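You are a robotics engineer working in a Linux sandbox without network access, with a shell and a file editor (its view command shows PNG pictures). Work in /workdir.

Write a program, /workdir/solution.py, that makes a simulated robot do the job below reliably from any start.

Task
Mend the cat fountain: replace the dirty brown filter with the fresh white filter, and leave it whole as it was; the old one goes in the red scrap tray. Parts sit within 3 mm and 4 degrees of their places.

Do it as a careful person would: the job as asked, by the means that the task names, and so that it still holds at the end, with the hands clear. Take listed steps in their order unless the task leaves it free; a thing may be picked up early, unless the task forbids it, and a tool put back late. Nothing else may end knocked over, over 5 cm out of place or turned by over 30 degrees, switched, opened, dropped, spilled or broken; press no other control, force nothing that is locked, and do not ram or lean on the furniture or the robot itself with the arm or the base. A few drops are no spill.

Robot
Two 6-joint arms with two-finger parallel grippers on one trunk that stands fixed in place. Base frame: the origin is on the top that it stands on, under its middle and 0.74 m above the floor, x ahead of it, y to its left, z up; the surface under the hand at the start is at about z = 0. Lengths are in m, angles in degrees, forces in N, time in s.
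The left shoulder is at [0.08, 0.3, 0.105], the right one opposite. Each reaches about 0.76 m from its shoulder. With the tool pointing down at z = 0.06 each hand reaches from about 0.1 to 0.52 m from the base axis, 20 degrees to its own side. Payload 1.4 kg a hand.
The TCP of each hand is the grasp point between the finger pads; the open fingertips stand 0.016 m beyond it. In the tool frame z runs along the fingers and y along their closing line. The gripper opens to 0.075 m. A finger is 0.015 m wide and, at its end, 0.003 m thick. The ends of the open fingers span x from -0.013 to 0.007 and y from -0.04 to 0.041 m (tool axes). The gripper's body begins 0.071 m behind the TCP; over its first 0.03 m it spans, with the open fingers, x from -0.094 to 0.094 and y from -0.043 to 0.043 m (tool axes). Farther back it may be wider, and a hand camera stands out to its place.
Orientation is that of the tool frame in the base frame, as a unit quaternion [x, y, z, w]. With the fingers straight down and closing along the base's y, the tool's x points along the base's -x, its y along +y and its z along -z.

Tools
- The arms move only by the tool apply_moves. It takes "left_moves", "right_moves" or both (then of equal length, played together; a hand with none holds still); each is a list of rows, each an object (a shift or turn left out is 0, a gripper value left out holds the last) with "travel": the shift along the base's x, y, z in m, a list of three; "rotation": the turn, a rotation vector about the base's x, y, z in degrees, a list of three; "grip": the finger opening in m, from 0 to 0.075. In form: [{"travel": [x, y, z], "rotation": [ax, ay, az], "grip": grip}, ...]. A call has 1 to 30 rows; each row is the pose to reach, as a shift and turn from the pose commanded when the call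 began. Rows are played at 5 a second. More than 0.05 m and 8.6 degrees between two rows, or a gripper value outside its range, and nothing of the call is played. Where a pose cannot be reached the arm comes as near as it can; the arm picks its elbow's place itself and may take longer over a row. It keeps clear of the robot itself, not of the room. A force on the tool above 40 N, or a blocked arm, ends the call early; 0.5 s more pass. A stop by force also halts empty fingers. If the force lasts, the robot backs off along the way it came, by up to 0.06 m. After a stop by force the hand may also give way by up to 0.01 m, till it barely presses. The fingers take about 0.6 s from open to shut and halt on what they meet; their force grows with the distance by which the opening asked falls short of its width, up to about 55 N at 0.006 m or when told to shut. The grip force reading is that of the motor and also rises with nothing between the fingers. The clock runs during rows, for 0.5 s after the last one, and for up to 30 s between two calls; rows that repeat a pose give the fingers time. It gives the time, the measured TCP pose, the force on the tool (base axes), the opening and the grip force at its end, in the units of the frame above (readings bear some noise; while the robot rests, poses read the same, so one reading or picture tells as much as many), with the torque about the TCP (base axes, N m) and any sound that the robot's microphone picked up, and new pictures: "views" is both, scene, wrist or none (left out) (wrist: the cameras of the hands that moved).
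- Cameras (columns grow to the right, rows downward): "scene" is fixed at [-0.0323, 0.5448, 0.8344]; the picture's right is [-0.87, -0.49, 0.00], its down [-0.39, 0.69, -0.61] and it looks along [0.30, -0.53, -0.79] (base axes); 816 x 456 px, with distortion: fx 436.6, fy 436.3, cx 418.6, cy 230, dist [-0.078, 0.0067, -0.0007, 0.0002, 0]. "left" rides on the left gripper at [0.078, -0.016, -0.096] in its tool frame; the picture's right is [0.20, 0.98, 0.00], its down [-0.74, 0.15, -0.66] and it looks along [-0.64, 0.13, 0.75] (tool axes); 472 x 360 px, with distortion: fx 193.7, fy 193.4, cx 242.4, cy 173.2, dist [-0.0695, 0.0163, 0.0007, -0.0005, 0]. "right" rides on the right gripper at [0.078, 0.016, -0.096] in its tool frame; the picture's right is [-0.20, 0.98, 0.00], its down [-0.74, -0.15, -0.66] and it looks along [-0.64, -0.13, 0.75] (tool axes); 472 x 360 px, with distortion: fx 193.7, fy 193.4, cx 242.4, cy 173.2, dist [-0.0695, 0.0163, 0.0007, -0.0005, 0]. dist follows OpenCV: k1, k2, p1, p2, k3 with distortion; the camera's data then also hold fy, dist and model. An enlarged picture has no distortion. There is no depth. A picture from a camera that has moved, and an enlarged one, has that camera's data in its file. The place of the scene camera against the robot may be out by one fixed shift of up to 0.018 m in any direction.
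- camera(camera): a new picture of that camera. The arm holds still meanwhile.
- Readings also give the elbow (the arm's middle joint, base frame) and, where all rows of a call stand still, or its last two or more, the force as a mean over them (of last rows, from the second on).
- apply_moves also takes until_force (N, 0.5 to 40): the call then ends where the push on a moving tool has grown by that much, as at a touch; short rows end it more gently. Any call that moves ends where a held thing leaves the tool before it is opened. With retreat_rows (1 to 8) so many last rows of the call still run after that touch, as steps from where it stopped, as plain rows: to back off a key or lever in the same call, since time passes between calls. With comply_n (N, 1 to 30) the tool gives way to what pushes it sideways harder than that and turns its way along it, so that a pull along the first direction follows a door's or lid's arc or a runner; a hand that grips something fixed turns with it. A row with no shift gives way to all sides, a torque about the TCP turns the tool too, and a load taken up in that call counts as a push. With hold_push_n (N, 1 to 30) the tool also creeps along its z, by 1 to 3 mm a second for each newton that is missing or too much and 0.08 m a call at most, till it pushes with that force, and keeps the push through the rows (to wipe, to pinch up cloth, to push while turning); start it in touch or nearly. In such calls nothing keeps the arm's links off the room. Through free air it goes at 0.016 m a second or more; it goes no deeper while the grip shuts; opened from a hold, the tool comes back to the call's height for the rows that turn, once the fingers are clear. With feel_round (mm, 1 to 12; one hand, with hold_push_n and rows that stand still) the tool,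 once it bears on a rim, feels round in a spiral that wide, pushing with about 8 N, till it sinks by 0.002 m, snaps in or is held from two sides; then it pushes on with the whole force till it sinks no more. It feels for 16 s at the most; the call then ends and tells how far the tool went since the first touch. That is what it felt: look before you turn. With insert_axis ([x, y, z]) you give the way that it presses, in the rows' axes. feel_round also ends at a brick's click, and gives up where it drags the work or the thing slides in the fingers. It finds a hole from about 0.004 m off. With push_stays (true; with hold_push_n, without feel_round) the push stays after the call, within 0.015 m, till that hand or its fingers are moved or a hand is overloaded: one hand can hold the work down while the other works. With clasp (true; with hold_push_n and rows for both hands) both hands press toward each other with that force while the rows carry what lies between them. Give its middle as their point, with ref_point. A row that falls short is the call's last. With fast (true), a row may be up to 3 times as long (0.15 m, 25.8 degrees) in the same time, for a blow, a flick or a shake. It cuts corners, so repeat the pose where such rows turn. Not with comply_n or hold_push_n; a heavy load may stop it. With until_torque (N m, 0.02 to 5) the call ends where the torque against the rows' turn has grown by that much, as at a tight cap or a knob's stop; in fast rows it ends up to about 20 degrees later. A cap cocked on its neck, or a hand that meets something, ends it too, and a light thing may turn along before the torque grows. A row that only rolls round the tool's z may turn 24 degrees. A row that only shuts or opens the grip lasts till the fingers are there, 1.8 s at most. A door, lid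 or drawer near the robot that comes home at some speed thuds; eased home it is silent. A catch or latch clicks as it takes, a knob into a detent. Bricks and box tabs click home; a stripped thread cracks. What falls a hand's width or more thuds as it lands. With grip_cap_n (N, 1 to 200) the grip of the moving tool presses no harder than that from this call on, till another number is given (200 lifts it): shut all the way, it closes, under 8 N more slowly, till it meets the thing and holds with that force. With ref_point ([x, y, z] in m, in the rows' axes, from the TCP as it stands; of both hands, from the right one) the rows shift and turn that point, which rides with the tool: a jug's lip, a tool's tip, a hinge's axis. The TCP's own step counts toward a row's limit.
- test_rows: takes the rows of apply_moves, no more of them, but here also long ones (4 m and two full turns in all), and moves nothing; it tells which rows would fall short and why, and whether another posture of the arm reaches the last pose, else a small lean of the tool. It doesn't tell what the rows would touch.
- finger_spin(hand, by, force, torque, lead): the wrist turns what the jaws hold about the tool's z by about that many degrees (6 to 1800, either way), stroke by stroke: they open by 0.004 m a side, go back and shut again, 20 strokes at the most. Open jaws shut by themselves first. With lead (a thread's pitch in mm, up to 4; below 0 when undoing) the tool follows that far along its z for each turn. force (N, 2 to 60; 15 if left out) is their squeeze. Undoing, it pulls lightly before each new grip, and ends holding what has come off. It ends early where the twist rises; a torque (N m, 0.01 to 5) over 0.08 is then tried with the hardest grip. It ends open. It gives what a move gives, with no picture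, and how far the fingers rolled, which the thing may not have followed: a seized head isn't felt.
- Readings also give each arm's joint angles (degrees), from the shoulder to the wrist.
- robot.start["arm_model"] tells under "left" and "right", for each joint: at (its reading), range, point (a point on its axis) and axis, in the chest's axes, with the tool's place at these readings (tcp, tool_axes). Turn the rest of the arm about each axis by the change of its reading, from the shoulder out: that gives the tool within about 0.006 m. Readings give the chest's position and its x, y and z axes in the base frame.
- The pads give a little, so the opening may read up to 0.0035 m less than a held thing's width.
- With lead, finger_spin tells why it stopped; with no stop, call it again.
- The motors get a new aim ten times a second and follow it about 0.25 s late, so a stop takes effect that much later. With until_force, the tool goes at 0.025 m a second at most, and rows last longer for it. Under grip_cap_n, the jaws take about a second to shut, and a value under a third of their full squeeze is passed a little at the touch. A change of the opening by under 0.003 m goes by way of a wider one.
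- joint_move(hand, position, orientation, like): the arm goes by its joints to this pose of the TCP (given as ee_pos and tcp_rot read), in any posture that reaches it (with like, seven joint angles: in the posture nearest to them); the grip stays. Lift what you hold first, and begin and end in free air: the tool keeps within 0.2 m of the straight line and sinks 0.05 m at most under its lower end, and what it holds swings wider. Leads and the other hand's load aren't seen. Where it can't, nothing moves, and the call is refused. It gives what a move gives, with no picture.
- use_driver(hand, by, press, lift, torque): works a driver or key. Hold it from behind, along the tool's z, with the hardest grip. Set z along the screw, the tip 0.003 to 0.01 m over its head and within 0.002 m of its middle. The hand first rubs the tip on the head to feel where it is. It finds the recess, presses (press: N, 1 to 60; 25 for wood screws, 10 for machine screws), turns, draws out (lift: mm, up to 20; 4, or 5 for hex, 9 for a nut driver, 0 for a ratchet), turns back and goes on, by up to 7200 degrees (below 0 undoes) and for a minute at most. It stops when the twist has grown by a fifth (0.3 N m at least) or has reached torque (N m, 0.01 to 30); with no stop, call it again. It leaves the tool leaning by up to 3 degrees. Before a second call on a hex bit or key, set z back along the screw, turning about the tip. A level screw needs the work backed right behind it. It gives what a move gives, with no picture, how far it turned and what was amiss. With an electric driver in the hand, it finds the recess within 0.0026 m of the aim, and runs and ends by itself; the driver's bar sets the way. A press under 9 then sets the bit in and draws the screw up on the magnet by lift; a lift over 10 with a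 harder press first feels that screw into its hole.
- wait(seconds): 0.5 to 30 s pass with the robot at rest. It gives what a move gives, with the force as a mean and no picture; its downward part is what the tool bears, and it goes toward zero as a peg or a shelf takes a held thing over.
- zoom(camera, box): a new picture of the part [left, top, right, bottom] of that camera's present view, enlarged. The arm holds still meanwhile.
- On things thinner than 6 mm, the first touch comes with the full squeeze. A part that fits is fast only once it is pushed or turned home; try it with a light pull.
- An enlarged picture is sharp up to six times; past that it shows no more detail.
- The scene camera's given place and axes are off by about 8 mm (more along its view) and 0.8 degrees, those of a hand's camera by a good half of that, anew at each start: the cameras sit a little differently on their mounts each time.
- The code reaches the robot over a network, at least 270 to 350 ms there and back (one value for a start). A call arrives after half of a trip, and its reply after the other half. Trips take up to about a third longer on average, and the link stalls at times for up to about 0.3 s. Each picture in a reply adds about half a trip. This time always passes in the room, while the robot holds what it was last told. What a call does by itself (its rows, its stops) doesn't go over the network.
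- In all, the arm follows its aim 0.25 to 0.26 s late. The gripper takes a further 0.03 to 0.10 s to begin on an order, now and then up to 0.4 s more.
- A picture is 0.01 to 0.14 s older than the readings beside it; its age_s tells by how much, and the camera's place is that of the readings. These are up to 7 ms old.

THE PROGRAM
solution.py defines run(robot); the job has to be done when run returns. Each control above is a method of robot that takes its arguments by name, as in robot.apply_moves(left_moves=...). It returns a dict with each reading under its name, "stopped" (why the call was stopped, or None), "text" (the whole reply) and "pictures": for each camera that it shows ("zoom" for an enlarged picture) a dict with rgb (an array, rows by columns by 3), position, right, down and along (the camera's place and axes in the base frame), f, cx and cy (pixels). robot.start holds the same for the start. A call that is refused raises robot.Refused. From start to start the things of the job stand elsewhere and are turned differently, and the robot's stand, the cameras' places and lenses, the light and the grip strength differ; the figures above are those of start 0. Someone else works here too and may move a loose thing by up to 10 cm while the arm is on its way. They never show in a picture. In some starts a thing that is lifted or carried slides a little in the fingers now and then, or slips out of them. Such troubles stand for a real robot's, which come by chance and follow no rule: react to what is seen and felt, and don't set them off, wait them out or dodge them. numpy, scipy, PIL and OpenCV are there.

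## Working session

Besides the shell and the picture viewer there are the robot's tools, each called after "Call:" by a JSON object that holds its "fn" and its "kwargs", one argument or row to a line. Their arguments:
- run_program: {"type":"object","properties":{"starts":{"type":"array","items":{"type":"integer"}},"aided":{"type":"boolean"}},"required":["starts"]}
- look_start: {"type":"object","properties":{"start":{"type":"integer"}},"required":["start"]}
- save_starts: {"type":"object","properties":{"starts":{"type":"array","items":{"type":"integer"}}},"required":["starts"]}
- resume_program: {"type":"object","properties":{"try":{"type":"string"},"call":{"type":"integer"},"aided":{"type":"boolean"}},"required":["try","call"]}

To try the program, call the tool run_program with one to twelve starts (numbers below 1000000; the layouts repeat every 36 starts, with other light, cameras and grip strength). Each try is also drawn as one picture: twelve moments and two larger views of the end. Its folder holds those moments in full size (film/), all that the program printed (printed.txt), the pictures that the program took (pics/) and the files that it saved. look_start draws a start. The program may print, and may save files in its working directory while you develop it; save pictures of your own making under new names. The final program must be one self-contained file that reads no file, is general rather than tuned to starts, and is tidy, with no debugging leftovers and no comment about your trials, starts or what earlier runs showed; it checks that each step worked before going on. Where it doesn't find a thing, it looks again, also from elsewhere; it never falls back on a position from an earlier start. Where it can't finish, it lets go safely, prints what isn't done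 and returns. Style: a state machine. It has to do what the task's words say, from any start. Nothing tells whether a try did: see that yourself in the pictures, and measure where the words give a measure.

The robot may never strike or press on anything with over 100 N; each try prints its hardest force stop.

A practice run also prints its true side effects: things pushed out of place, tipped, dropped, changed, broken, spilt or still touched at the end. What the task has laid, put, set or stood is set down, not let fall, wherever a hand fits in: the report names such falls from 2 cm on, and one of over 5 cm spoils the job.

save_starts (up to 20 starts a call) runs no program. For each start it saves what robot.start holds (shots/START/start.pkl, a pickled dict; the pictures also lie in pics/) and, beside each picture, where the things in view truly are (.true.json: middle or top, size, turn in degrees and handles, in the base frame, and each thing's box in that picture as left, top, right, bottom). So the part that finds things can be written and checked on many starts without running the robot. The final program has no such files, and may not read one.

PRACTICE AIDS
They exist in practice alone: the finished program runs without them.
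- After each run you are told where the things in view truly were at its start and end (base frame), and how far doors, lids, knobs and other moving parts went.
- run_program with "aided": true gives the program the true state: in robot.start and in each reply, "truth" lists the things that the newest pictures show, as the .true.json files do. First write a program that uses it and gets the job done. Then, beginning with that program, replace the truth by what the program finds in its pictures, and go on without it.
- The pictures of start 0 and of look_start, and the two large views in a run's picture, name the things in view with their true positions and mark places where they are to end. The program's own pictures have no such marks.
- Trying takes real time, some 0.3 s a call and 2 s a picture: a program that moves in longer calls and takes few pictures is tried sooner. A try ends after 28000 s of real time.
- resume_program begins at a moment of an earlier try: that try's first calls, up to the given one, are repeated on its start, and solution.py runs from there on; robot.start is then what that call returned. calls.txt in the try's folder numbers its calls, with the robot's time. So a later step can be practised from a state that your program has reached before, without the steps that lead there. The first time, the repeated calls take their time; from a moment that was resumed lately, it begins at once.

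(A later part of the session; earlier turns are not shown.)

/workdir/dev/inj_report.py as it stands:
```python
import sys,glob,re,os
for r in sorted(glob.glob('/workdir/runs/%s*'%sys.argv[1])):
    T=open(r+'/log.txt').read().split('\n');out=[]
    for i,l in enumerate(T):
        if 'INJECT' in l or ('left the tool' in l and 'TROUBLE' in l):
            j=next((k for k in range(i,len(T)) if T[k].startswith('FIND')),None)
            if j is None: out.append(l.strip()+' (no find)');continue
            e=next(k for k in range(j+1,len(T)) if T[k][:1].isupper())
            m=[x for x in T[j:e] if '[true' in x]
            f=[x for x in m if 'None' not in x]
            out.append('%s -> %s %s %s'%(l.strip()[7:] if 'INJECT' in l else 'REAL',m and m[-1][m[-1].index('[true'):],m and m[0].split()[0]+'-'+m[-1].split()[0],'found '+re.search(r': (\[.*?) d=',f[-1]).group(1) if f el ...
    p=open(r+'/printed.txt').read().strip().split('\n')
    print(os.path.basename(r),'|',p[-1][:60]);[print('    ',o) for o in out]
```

Call:
{"fn": "run_program", "kwargs": {
  "starts": [0,1,2,3,5,7,9,10,12,13,21,22],
  "aided": true
}}

```text
start 0: the program ran to its end; ended at 678 s after 635 calls; force stops 0; side effects: none; picture: runs/030_start0/film.png
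truly, at the start (base frame, m): fountain basin middle [0.285, -0.052, 0.063], turned -140.0 degrees; fresh white filter middle [0.374, -0.279, 0.013], turned -178.0 degrees; blue fountain dish middle [0.285, -0.052, 0.095], turned -140.0 degrees; daisy spout middle [0.285, -0.052, 0.13], turned -140.0 degrees; scrap tray top [0.267, 0.284, 0.004], turned -68.0 degrees; red scrap tray middle [0.267, 0.284, 0.013], turned -68.0 degrees; leaflet middle [0.622, 0.014, 0.133], turned -88.0 degrees; can of pet food middle [0.65, 0.58, 0.055], turned -82.0 degrees
truly, at the end (base frame, m): fountain basin middle [0.285, -0.052, 0.063], turned -140.0 degrees; fresh white filter middle [0.374, -0.279, 0.013], turned -178.0 degrees; blue fountain dish middle [0.314, -0.499, 0.015], turned 136.0 degrees; daisy spout middle [0.112, -0.589, 0.018], turned 95.0 degrees; dirty brown filter middle [0.268, 0.285, 0.017], turned -62.0 degrees; scrap tray top [0.267, 0.284, 0.004], turned -68.0 degrees; red scrap tray middle [0.267, 0.284, 0.013], turned -68.0 degrees
CARRY: the dirty filter slipped out of the fingers
PLAN: neither arm can take the dirty filter aside
GRASP: the dirty filter has moved
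LIFT: the left arm was stopped (stopped in row 11 (left hand): the held thing left the tool; the commanded pose is now the measured one)

start 1: the program ran to its end; ended at 505 s after 302 calls; force stops 0; side effects: none; picture: runs/030_start1/film.png
truly, at the start (base frame, m): fountain basin middle [0.306, -0.006, 0.063], turned -64.0 degrees; fresh white filter middle [0.26, -0.307, 0.013], turned 177.0 degrees; blue fountain dish middle [0.306, -0.006, 0.095], turned -64.0 degrees; daisy spout middle [0.306, -0.006, 0.13], turned -64.0 degrees; scrap tray top [0.326, 0.287, 0.004], turned -93.0 degrees; red scrap tray middle [0.326, 0.287, 0.013], turned -93.0 degrees; leaflet middle [0.634, 0.024, 0.133], turned -90.0 degrees; can of pet food middle [0.65, 0.58, 0.055], turned -82.0 degrees
truly, at the end (base frame, m): fountain basin middle [0.306, -0.006, 0.063], turned -65.0 degrees; fresh white filter middle [0.307, -0.005, 0.069], turned -65.0 degrees; blue fountain dish middle [0.248, 0.545, 0.015], turned 42.0 degrees; daisy spout middle [0.089, 0.643, 0.018], turned 76.0 degrees; dirty brown filter middle [0.325, 0.288, 0.017], turned -12.0 degrees; scrap tray top [0.326, 0.287, 0.004], turned -93.0 degrees; red scrap tray middle [0.326, 0.287, 0.013], turned -93.0 degrees; leaflet middle [0.634, 0.024, 0.133], turned -90.0 degrees
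CARRY: the fresh filter slipped out of the fingers

start 2: the program ran to its end; ended at 738 s after 347 calls; force stops 0; side effects: none; picture: runs/030_start2/film.png
truly, at the start (base frame, m): fountain basin middle [0.235, 0.0, 0.063], turned -84.0 degrees; fresh white filter middle [0.397, -0.202, 0.013], turned -127.0 degrees; blue fountain dish middle [0.235, 0.0, 0.095], turned -84.0 degrees; daisy spout middle [0.235, 0.0, 0.13], turned -84.0 degrees; scrap tray top [0.262, 0.26, 0.004], turned -56.0 degrees; red scrap tray middle [0.262, 0.26, 0.013], turned -56.0 degrees; leaflet middle [0.609, 0.079, 0.133], turned -90.0 degrees; can of pet food middle [0.65, 0.58, 0.055], turned -82.0 degrees
truly, at the end (base frame, m): fountain basin middle [0.235, 0.0, 0.063], turned -84.0 degrees; fresh white filter middle [0.397, -0.202, 0.013], turned -127.0 degrees; blue fountain dish middle [0.198, 0.537, 0.015], turned 37.0 degrees; daisy spout middle [0.074, 0.639, 0.018], turned 65.0 degrees; scrap tray top [0.262, 0.26, 0.004], turned -56.0 degrees; red scrap tray middle [0.262, 0.26, 0.013], turned -56.0 degrees; leaflet middle [0.609, 0.079, 0.133], turned -90.0 degrees
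CARRY: the dirty filter slipped out of the fingers
FIND: the dirty filter is nowhere to be seen
FIND: the dirty filter is nowhere to be seen
FIND: the dirty filter is nowhere to be seen
FIND: the dirty filter is nowhere to be seen
Not done: dirty filter into the tray; fresh filter onto the pipe; dish onto the pipe; daisy onto the pipe

start 3: the program ran to its end; ended at 382 s after 246 calls; force stops 0; side effects: none; picture: runs/030_start3/film.png
truly, at the start (base frame, m): fountain basin middle [0.298, 0.027, 0.063], turned -97.0 degrees; fresh white filter middle [0.294, -0.253, 0.013], turned -120.0 degrees; blue fountain dish middle [0.298, 0.027, 0.095], turned -97.0 degrees; daisy spout middle [0.298, 0.027, 0.13], turned -97.0 degrees; scrap tray top [0.365, 0.263, 0.004], turned -95.0 degrees; red scrap tray middle [0.365, 0.263, 0.013], turned -95.0 degrees; leaflet middle [0.604, -0.009, 0.133], turned -95.0 degrees; can of pet food middle [0.65, 0.58, 0.055], turned -82.0 degrees
truly, at the end (base frame, m): fountain basin middle [0.298, 0.027, 0.063], turned -97.0 degrees; fresh white filter middle [0.294, -0.253, 0.013], turned -120.0 degrees; blue fountain dish middle [0.252, 0.509, 0.015], turned 1.0 degrees; daisy spout middle [0.07, 0.623, 0.018], turned 40.0 degrees; dirty brown filter middle [0.365, 0.264, 0.017], turned -54.0 degrees; scrap tray top [0.365, 0.263, 0.004], turned -95.0 degrees; red scrap tray middle [0.365, 0.263, 0.013], turned -95.0 degrees; leaflet middle [0.604, -0.009, 0.133], turned -95.0 degrees
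CARRY: the dirty filter slipped out of the fingers

start 5: the program ran to its end; ended at 427 s after 274 calls; force stops 0; side effects: none; picture: runs/030_start5/film.png
truly, at the start (base frame, m): fountain basin middle [0.255, -0.065, 0.063], turned -85.0 degrees; fresh white filter middle [0.285, -0.424, 0.013], turned 66.0 degrees; blue fountain dish middle [0.255, -0.065, 0.095], turned -85.0 degrees; daisy spout middle [0.255, -0.065, 0.13], turned -85.0 degrees; scrap tray top [0.296, 0.152, 0.004], turned -95.0 degrees; leaflet middle [0.526, -0.139, 0.133], turned -88.0 degrees; red scrap tray middle [0.296, 0.152, 0.013], turned -95.0 degrees
truly, at the end (base frame, m): fountain basin middle [0.249, -0.056, 0.063], turned -85.0 degrees; fresh white filter middle [0.285, -0.424, 0.013], turned 66.0 degrees; blue fountain dish middle [0.12, -0.585, 0.015], turned 144.0 degrees; daisy spout middle [0.339, -0.292, 0.018], turned -135.0 degrees; dirty brown filter middle [0.296, 0.153, 0.017], turned -51.0 degrees; scrap tray top [0.296, 0.152, 0.004], turned -95.0 degrees; red scrap tray middle [0.296, 0.152, 0.013], turned -95.0 degrees; leaflet middle [0.526, -0.139, 0.133], turned -88.0 degrees
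CARRY: the dirty filter slipped out of the fingers
LIFT: the dirty filter slipped out of the fingers

start 7: the program ran to its end; ended at 865 s after 474 calls; force stops 0; side effects: none; picture: runs/030_start7/film.png
truly, at the start (base frame, m): fountain basin middle [0.231, -0.033, 0.063], turned -84.0 degrees; fresh white filter middle [0.304, -0.261, 0.013], turned 76.0 degrees; blue fountain dish middle [0.231, -0.033, 0.095], turned -84.0 degrees; daisy spout middle [0.231, -0.033, 0.13], turned -84.0 degrees; scrap tray top [0.294, 0.297, 0.004], turned -120.0 degrees; red scrap tray middle [0.294, 0.297, 0.013], turned -120.0 degrees; leaflet middle [0.598, -0.006, 0.133], turned -83.0 degrees; can of pet food middle [0.65, 0.58, 0.055], turned -82.0 degrees
truly, at the end (base frame, m): fountain basin middle [0.231, -0.033, 0.063], turned -84.0 degrees; fresh white filter middle [0.231, -0.033, 0.069], turned -79.0 degrees; blue fountain dish middle [0.239, -0.544, 0.015], turned 173.0 degrees; daisy spout middle [0.038, -0.584, 0.018], turned 128.0 degrees; dirty brown filter middle [0.294, 0.298, 0.017], turned -21.0 degrees; scrap tray top [0.294, 0.298, 0.004], turned -120.0 degrees; red scrap tray middle [0.294, 0.298, 0.013], turned -120.0 degrees; leaflet middle [0.598, -0.006, 0.133], turned -83.0 degrees
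CARRY: the fresh filter slipped out of the fingers
FIND: the fresh filter is nowhere to be seen

start 9: the program ran to its end; ended at 381 s after 264 calls; force stops 0; side effects: none; picture: runs/030_start9/film.png
truly, at the start (base frame, m): fountain basin middle [0.28, -0.06, 0.063], turned -46.0 degrees; fresh white filter middle [0.264, -0.339, 0.013], turned 99.0 degrees; blue fountain dish middle [0.28, -0.06, 0.095], turned -46.0 degrees; daisy spout middle [0.28, -0.06, 0.13], turned -46.0 degrees; scrap tray top [0.265, 0.231, 0.004], turned -86.0 degrees; red scrap tray middle [0.265, 0.231, 0.013], turned -86.0 degrees; leaflet middle [0.587, -0.052, 0.133], turned -92.0 degrees; can of pet food middle [0.65, 0.53, 0.055], turned -82.0 degrees
truly, at the end (base frame, m): fountain basin middle [0.28, -0.06, 0.063], turned -46.0 degrees; fresh white filter middle [0.264, -0.339, 0.013], turned 99.0 degrees; blue fountain dish middle [0.182, -0.567, 0.015], turned -160.0 degrees; daisy spout middle [0.388, -0.475, 0.018], turned -122.0 degrees; dirty brown filter middle [0.267, 0.231, 0.017], turned 6.0 degrees; scrap tray top [0.265, 0.231, 0.004], turned -86.0 degrees; red scrap tray middle [0.265, 0.231, 0.013], turned -86.0 degrees; leaflet middle [0.587, -0.052, 0.133], turned -92.0 degrees
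CARRY: the dirty filter slipped out of the fingers

start 10: the program ran to its end; ended at 1012 s after 533 calls; force stops 0; side effects: none; picture: runs/030_start10/film.png
truly, at the start (base frame, m): fountain basin middle [0.296, 0.016, 0.063], turned -64.0 degrees; fresh white filter middle [0.27, -0.285, 0.013], turned -35.0 degrees; blue fountain dish middle [0.296, 0.016, 0.095], turned -64.0 degrees; daisy spout middle [0.296, 0.016, 0.13], turned -64.0 degrees; scrap tray top [0.257, 0.345, 0.004], turned -103.0 degrees; red scrap tray middle [0.257, 0.345, 0.013], turned -103.0 degrees; leaflet middle [0.579, -0.059, 0.133], turned -88.0 degrees; can of pet food middle [0.65, 0.63, 0.055], turned -82.0 degrees
truly, at the end (base frame, m): fountain basin middle [0.296, 0.017, 0.063], turned -64.0 degrees; fresh white filter middle [0.289, -0.068, 0.098], turned 31.0 degrees; blue fountain dish middle [0.118, 0.594, 0.015], turned 61.0 degrees; daisy spout middle [0.316, 0.543, 0.018], turned 27.0 degrees; dirty brown filter middle [0.257, 0.347, 0.017], turned -3.0 degrees; scrap tray top [0.257, 0.345, 0.004], turned -103.0 degrees; red scrap tray middle [0.257, 0.345, 0.013], turned -103.0 degrees; leaflet middle [0.579, -0.059, 0.133], turned -88.0 degrees
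CARRY: the fresh filter slipped out of the fingers
FIND: the fresh filter is nowhere to be seen
FIND: the fresh filter is nowhere to be seen
FIND: the fresh filter is nowhere to be seen
FIND: the fresh filter is nowhere to be seen
Not done: fresh filter onto the pipe; dish onto the pipe; daisy onto the pipe

start 12: the program ran to its end; ended at 572 s after 339 calls; force stops 0; side effects: none; picture: runs/030_start12/film.png
truly, at the start (base frame, m): fountain basin middle [0.2, 0.092, 0.063], turned -119.0 degrees; fresh white filter middle [0.168, -0.152, 0.013], turned 149.0 degrees; blue fountain dish middle [0.2, 0.092, 0.095], turned -119.0 degrees; daisy spout middle [0.2, 0.092, 0.13], turned -119.0 degrees; scrap tray top [0.251, 0.393, 0.004], turned -112.0 degrees; red scrap tray middle [0.251, 0.393, 0.013], turned -112.0 degrees; leaflet middle [0.535, 0.126, 0.133], turned -93.0 degrees
truly, at the end (base frame, m): fountain basin middle [0.2, 0.092, 0.063], turned -119.0 degrees; fresh white filter middle [0.2, 0.092, 0.069], turned 120.0 degrees; blue fountain dish middle [0.177, 0.655, 0.015], turned 17.0 degrees; daisy spout middle [0.326, 0.567, 0.018], turned -11.0 degrees; dirty brown filter middle [0.25, 0.394, 0.017], turned -21.0 degrees; scrap tray top [0.251, 0.394, 0.004], turned -112.0 degrees; red scrap tray middle [0.251, 0.394, 0.013], turned -112.0 degrees; leaflet middle [0.535, 0.126, 0.133], turned -93.0 degrees
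CARRY: the fresh filter slipped out of the fingers

start 13: the program ran to its end; ended at 405 s after 263 calls; force stops 0; side effects: none; picture: runs/030_start13/film.png
truly, at the start (base frame, m): fountain basin middle [0.341, 0.009, 0.063], turned -59.0 degrees; fresh white filter middle [0.252, -0.223, 0.013], turned -69.0 degrees; blue fountain dish middle [0.341, 0.009, 0.095], turned -59.0 degrees; daisy spout middle [0.341, 0.009, 0.13], turned -59.0 degrees; scrap tray top [0.275, 0.26, 0.004], turned -102.0 degrees; red scrap tray middle [0.275, 0.26, 0.013], turned -102.0 degrees; leaflet middle [0.615, 0.083, 0.133], turned -87.0 degrees; can of pet food middle [0.65, 0.58, 0.055], turned -82.0 degrees
truly, at the end (base frame, m): fountain basin middle [0.341, 0.009, 0.063], turned -59.0 degrees; fresh white filter middle [0.252, -0.223, 0.013], turned -69.0 degrees; blue fountain dish middle [0.258, 0.515, 0.015], turned 33.0 degrees; daisy spout middle [0.056, 0.614, 0.018], turned 77.0 degrees; dirty brown filter middle [0.276, 0.261, 0.017], turned -22.0 degrees; scrap tray top [0.275, 0.26, 0.004], turned -102.0 degrees; red scrap tray middle [0.275, 0.26, 0.013], turned -102.0 degrees
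CARRY: the dirty filter slipped out of the fingers

start 21: the program ran to its end; ended at 496 s after 295 calls; force stops 0; side effects: none; picture: runs/030_start21/film.png
truly, at the start (base frame, m): fountain basin middle [0.252, 0.017, 0.063], turned -87.0 degrees; fresh white filter middle [0.325, -0.193, 0.013], turned -173.0 degrees; blue fountain dish middle [0.252, 0.017, 0.095], turned -87.0 degrees; daisy spout middle [0.252, 0.017, 0.13], turned -87.0 degrees; scrap tray top [0.241, 0.334, 0.004], turned -115.0 degrees; red scrap tray middle [0.241, 0.334, 0.013], turned -115.0 degrees; leaflet middle [0.554, -0.052, 0.133], turned -94.0 degrees; can of pet food middle [0.65, 0.63, 0.055], turned -82.0 degrees
truly, at the end (base frame, m): fountain basin middle [0.252, 0.017, 0.063], turned -87.0 degrees; fresh white filter middle [0.325, -0.193, 0.013], turned -173.0 degrees; blue fountain dish middle [0.127, 0.596, 0.015], turned 50.0 degrees; daisy spout middle [0.34, 0.529, 0.018], turned 11.0 degrees; dirty brown filter middle [0.232, 0.03, 0.118], turned -106.0 degrees; scrap tray top [0.241, 0.334, 0.004], turned -115.0 degrees; red scrap tray middle [0.241, 0.334, 0.013], turned -115.0 degrees; leaflet middle [0.554, -0.052, 0.133], turned -94.0 degrees
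CARRY: the dirty filter slipped out of the fingers
PICK_UP: the hands can't turn the dirty filter over
PICK_UP: the hands can't turn the dirty filter over
PICK_UP: the hands can't turn the dirty filter over
PICK_UP: the hands can't turn the dirty filter over
Not done: dirty filter into the tray; fresh filter onto the pipe; dish onto the pipe; daisy onto the pipe

start 22: the program ran to its end; ended at 508 s after 313 calls; force stops 0; side effects: none; picture: runs/030_start22/film.png
truly, at the start (base frame, m): fountain basin middle [0.236, 0.068, 0.063], turned -148.0 degrees; fresh white filter middle [0.226, -0.159, 0.013], turned -32.0 degrees; blue fountain dish middle [0.236, 0.068, 0.095], turned -148.0 degrees; daisy spout middle [0.236, 0.068, 0.13], turned -148.0 degrees; scrap tray top [0.373, 0.377, 0.004], turned -86.0 degrees; red scrap tray middle [0.373, 0.377, 0.013], turned -86.0 degrees; leaflet middle [0.598, 0.085, 0.133], turned -93.0 degrees
truly, at the end (base frame, m): fountain basin middle [0.236, 0.068, 0.063], turned -148.0 degrees; fresh white filter middle [0.237, 0.068, 0.069], turned -32.0 degrees; blue fountain dish middle [0.18, 0.584, 0.015], turned -24.0 degrees; daisy spout middle [0.38, 0.586, 0.018], turned -50.0 degrees; dirty brown filter middle [0.372, 0.379, 0.017], turned -77.0 degrees; scrap tray top [0.373, 0.378, 0.004], turned -86.0 degrees; red scrap tray middle [0.373, 0.378, 0.013], turned -86.0 degrees; leaflet middle [0.598, 0.085, 0.133], turned -93.0 degrees
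CARRY: the fresh filter slipped out of the fingers
```

```bash
cd /workdir/dev; python3 inj_report.py 030 | cut -c1-140 | grep -v "^030.*|.*zzz" | sed 's/ | .*//' | tr '\n' ' ' | sed 's/030_/\n/g'; echo; grep -c HAND_OVER ../runs/030*/log.txt | sed 's/.*start//' | tr '\n' ' '; echo; sed -n '/INJECT/,$p' ../runs/030_start0/log.txt | grep -v "test:\|None guess" | cut -c1-170 | head -48
```

```text
start0      dirty filter d=0.057 -> [true [285, -52] z 56 tilt 0 yaw -140.0] #52-#52 found [317.7 -86.2  23.7] tilt 1.9 yaw 43.6      REAL -> [true [461, 538] z 0 tilt 0 yaw -47.0] #92-#92 found [462.1 541.8  -1.1] tilt 1.1 yaw 133.9 
start1      fresh filter d=0.083 -> [true [284, -161] z 0 tilt 0 yaw -130.0] #68-#72 found [ 287.2 -156.9    0.1] tilt 0.1 yaw 47.9 
start10      fresh filter d=0.059 -> [true [289, -68] z 85 tilt 0 yaw 31.0] #73-#124 found [288.3 -83.5  80.4] tilt 1.2 yaw 87.3 
start12      fresh filter d=0.064 -> [true [178, -59] z 0 tilt 0 yaw 155.0] #67-#100 found [173.5 -56.   -3.2] tilt 0.4 yaw -24.0 
start13      dirty filter d=0.051 -> [true [340, 9] z 56 tilt 0 yaw -59.0] #55-#55 found [344.6   9.7  49.7] tilt 1.1 yaw 59.5 
start2      dirty filter d=0.051 -> [true [222, 15] z 40 tilt 81 yaw -110.0] #57-#71 NOT FOUND 
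start21      dirty filter d=0.051 -> [true [232, 30] z 40 tilt 76 yaw -106.0] #58-#71 found [241.6  26.  114.6] tilt 76.3 yaw -10.9 
start22      fresh filter d=0.088 -> [true [212, -89] z 0 tilt 0 yaw -3.0] #77-#80 found [210.4 -83.6  -0.9] tilt 0.2 yaw 57.1 
start3      dirty filter d=0.064 -> [true [298, 28] z 56 tilt 0 yaw -97.0] #57-#57 found [304.4  36.1  49.5] tilt 1.0 yaw 84.2 
start5      dirty filter d=0.063 -> [true [254, -65] z 56 tilt 0 yaw -85.0] #55-#55 found [254.4 -67.1  51.5] tilt 0.7 yaw 33.0 
start7      fresh filter d=0.080 -> [true [265, -136] z -16 tilt 73 yaw 151.0] #75-#114 NOT FOUND 
start9      dirty filter d=0.050 -> [true [280, -59] z 56 tilt 0 yaw -46.0] #59-#59 found [286.8 -58.4  48.9] tilt 0.9 yaw 73.8 
0/log.txt:0 1/log.txt:0 10/log.txt:0 12/log.txt:0 13/log.txt:0 2/log.txt:0 21/log.txt:0 22/log.txt:0 3/log.txt:0 5/log.txt:0 7/log.txt:1 9/log.txt:0 
  INJECT dirty filter d=0.057
   grip 0.0000 -> 0.0001
  TROUBLE Trouble('the dirty filter slipped out of the fingers')
FIND ('dirty filter', 'into the tray')  call 168 t=258
   grip 0.0505 -> 0.0510
   #52 l dirty filter~: [317.7 -86.2  23.7] tilt 1.9 yaw 43.6 d=[-34.3  41.8  23.7]  [true [285, -52] z 56 tilt 0 yaw -140.0]
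PLAN ('dirty filter', 'into the tray')  call 173 t=262
   plan left None
   plan right None
PLAN ('dirty filter', 'aside')  call 174 t=266
   plan right None
   plan left None
  TROUBLE Trouble('neither arm can take the dirty filter aside')
FIND ('dirty filter', 'aside')  call 189 t=297
   grip 0.0505 -> 0.0510
   #63 r dirty filter~: [293.5 -51.   56. ] tilt 0.1 yaw 39.6 d=[-2.5 -3.  -0. ]  [true [285, -52] z 56 tilt 0 yaw -140.0]
PLAN ('dirty filter', 'aside')  call 195 t=308
   plan right None
   plan left ('lean 15', '[404. 548.   0.] tilt 0.0 yaw 131.7', 'r 0.42 0.42')
APPROACH ('dirty filter', 'aside')  call 413 t=418
   #72 l dirty filter: [293.9 -53.5  56.6] tilt 0.2 yaw 39.6 d=[ 0.3 -2.5  0.6]  [true [285, -52] z 56 tilt 0 yaw -140.0]
   plan left ('lean 15', '[404. 548.   0.] tilt 0.0 yaw 131.9', 'r 0.42 0.42')
GRASP ('dirty filter', 'aside')  call 418 t=428
   lower r=0.42: False off [ 1.1 -3.1 -1.2] lags [-1.8, -1.9, -1.3, -1.0, -1.2]
   #73 l dirty filter: [293.5 -53.3  56.8] tilt 0.2 yaw 39.6 d=[-0.3  0.2  0.2]  [true [285, -52] z 56 tilt 0 yaw -140.0]
   lower r=0.42: False off [-0.   0.7  1.4] lags [0.0, 1.5, 1.4]
   #74 l dirty filter: [295.8 -52.   56.1] tilt 0.2 yaw 39.6 d=[ 2.2  1.3 -0.7]  [true [285, -52] z 56 tilt 0 yaw -140.0]
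   #75 l dirty filter: [295.3 -52.2  56. ] tilt 0.2 yaw 39.6 d=[-0.5 -0.2 -0.1]  [true [285, -52] z 56 tilt 0 yaw -140.0]
   #76 l dirty filter: [294.5 -52.4  56. ] tilt 0.2 yaw 39.6 d=[-0.8 -0.2 -0. ]  [true [285, -52] z 56 tilt 0 yaw -140.0]
   grip 0.0000 -> 0.0309
LIFT ('dirty filter', 'aside')  call 444 t=463
   #77 l dirty filter: [293.7 -49.1 139.1] tilt 0.6 yaw 39.6 d=[-0.2  0.3 -0.1]  [true [283, -49] z 138 tilt 1 yaw -140.0]
CARRY ('dirty filter', 'aside')  call 446 t=466
   #78 l dirty filter: [401.6 549.4 139.5] tilt 0.2 yaw 133.2 d=[ 0.  -0.2  0.6]  [true [398, 548] z 139 tilt 1 yaw -47.0]
SET_DOWN ('dirty filter', 'aside')  call 448 t=473
   #79 l dirty filter: [407.9 548.5  46.3] tilt 0.1 yaw 131.8 d=[ 0.5  0.1 -0.3]  [true [404, 548] z 46 tilt 1 yaw -48.0]
   lower r=0.42: False off [ 0.8 -0.3  5.4] lags [-2.0, 0.7, 5.4]
   lower r=0.42: True off [ 0.4  0.6 38.8] lags [2.5, 2.9, 4.9, 6.2, 11.7, 15.8]
   #80 l dirty filter: [404.9 549.3  -0.2] tilt 0.5 yaw 133.0 d=[-0.3 -0.6  0.3]  [true [402, 547] z 0 tilt 1 yaw -48.0]
RELEASE ('dirty filter', 'aside')  call 464 t=496
   grip 0.0505 -> 0.0507
CHECK ('dirty filter', 'aside')  call 467 t=503
   #81 l dirty filter: [404.3 550.1  -0.4] tilt 1.3 yaw 131.9 d=[-0.5  0.4  0. ]  [true [402, 547] z 0 tilt 0 yaw -48.0]
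PLAN ('dirty filter', 'into the tray')  call 468 t=503
   plan left ('lean 15', '[272.2 288.    4. ] tilt 0.0 yaw 102.7', 'r 0.43 0.21')
APPROACH ('dirty filter', 'into the tray')  call 472 t=503
   #82 l dirty filter: [403.2 551.6  -1.4] tilt 1.5 yaw 131.9 d=[-1.1  1.5 -0.9]  [true [402, 547] z 0 tilt 0 yaw -48.0]
   plan left ('lean 15', '[272.2 288.    4. ] tilt 0.0 yaw 102.5', 'r 0.43 0.21')
```

```bash
cd /workdir/dev; ls; wc -l src/*; cat mk.sh
```

```text
a.jpg
arm0.py
b.jpg
c.jpg
cal.pkl
cal.py
cal2.py
cal3.py
col.py
e1.py
e10.py
e2.py
e3.py
e4.py
e5.py
e6.py
e7.py
e8.py
e9.py
ed.py
geo.py
geo2.py
geo3.py
inj.sh
inj_report.py
kin.py
lib.py
list.txt
logger.py
m0.jpg
m1.jpg
m2.jpg
mk.sh
mont.py
old
p.py
prof.py
sheet.py
show.py
sol_016.py
sol_019.py
sol_025.py
src
src_013
src_015
src_019
src_023
src_029
t1.py
t10.py
t11.py
t12.py
t13.py
t14.py
t15.py
t16.py
t17.py
t18.py
t19.py
t2.py
t20.py
t21.py
t22.py
t23.py
t24.py
t25.py
t26.py
t27.py
t28.py
t29.py
t3.py
t30.py
t31.py
t32.py
t33.py
t34.py
t35.py
t4.py
t5.py
t6.py
t7.py
t8.py
t9.py
tips.py
vis0.py
  148 src/10_geom.py
   99 src/20_view.py
  111 src/25_parts.py
  247 src/30_fit.py
  225 src/40_arm.py
   66 src/50_calib.py
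  147 src/60_plan.py
  604 src/70_job.py
 1647 total
#!/bin/bash
cd /workdir; if [ "$1" = final ]; then cat dev/src/*.py > solution.py; else cat dev/src/*.py dev/logger.py > solution.py; fi
python3 -m py_compile solution.py && wc -l solution.py; python3 -m pyflakes solution.py 2>/dev/null
```

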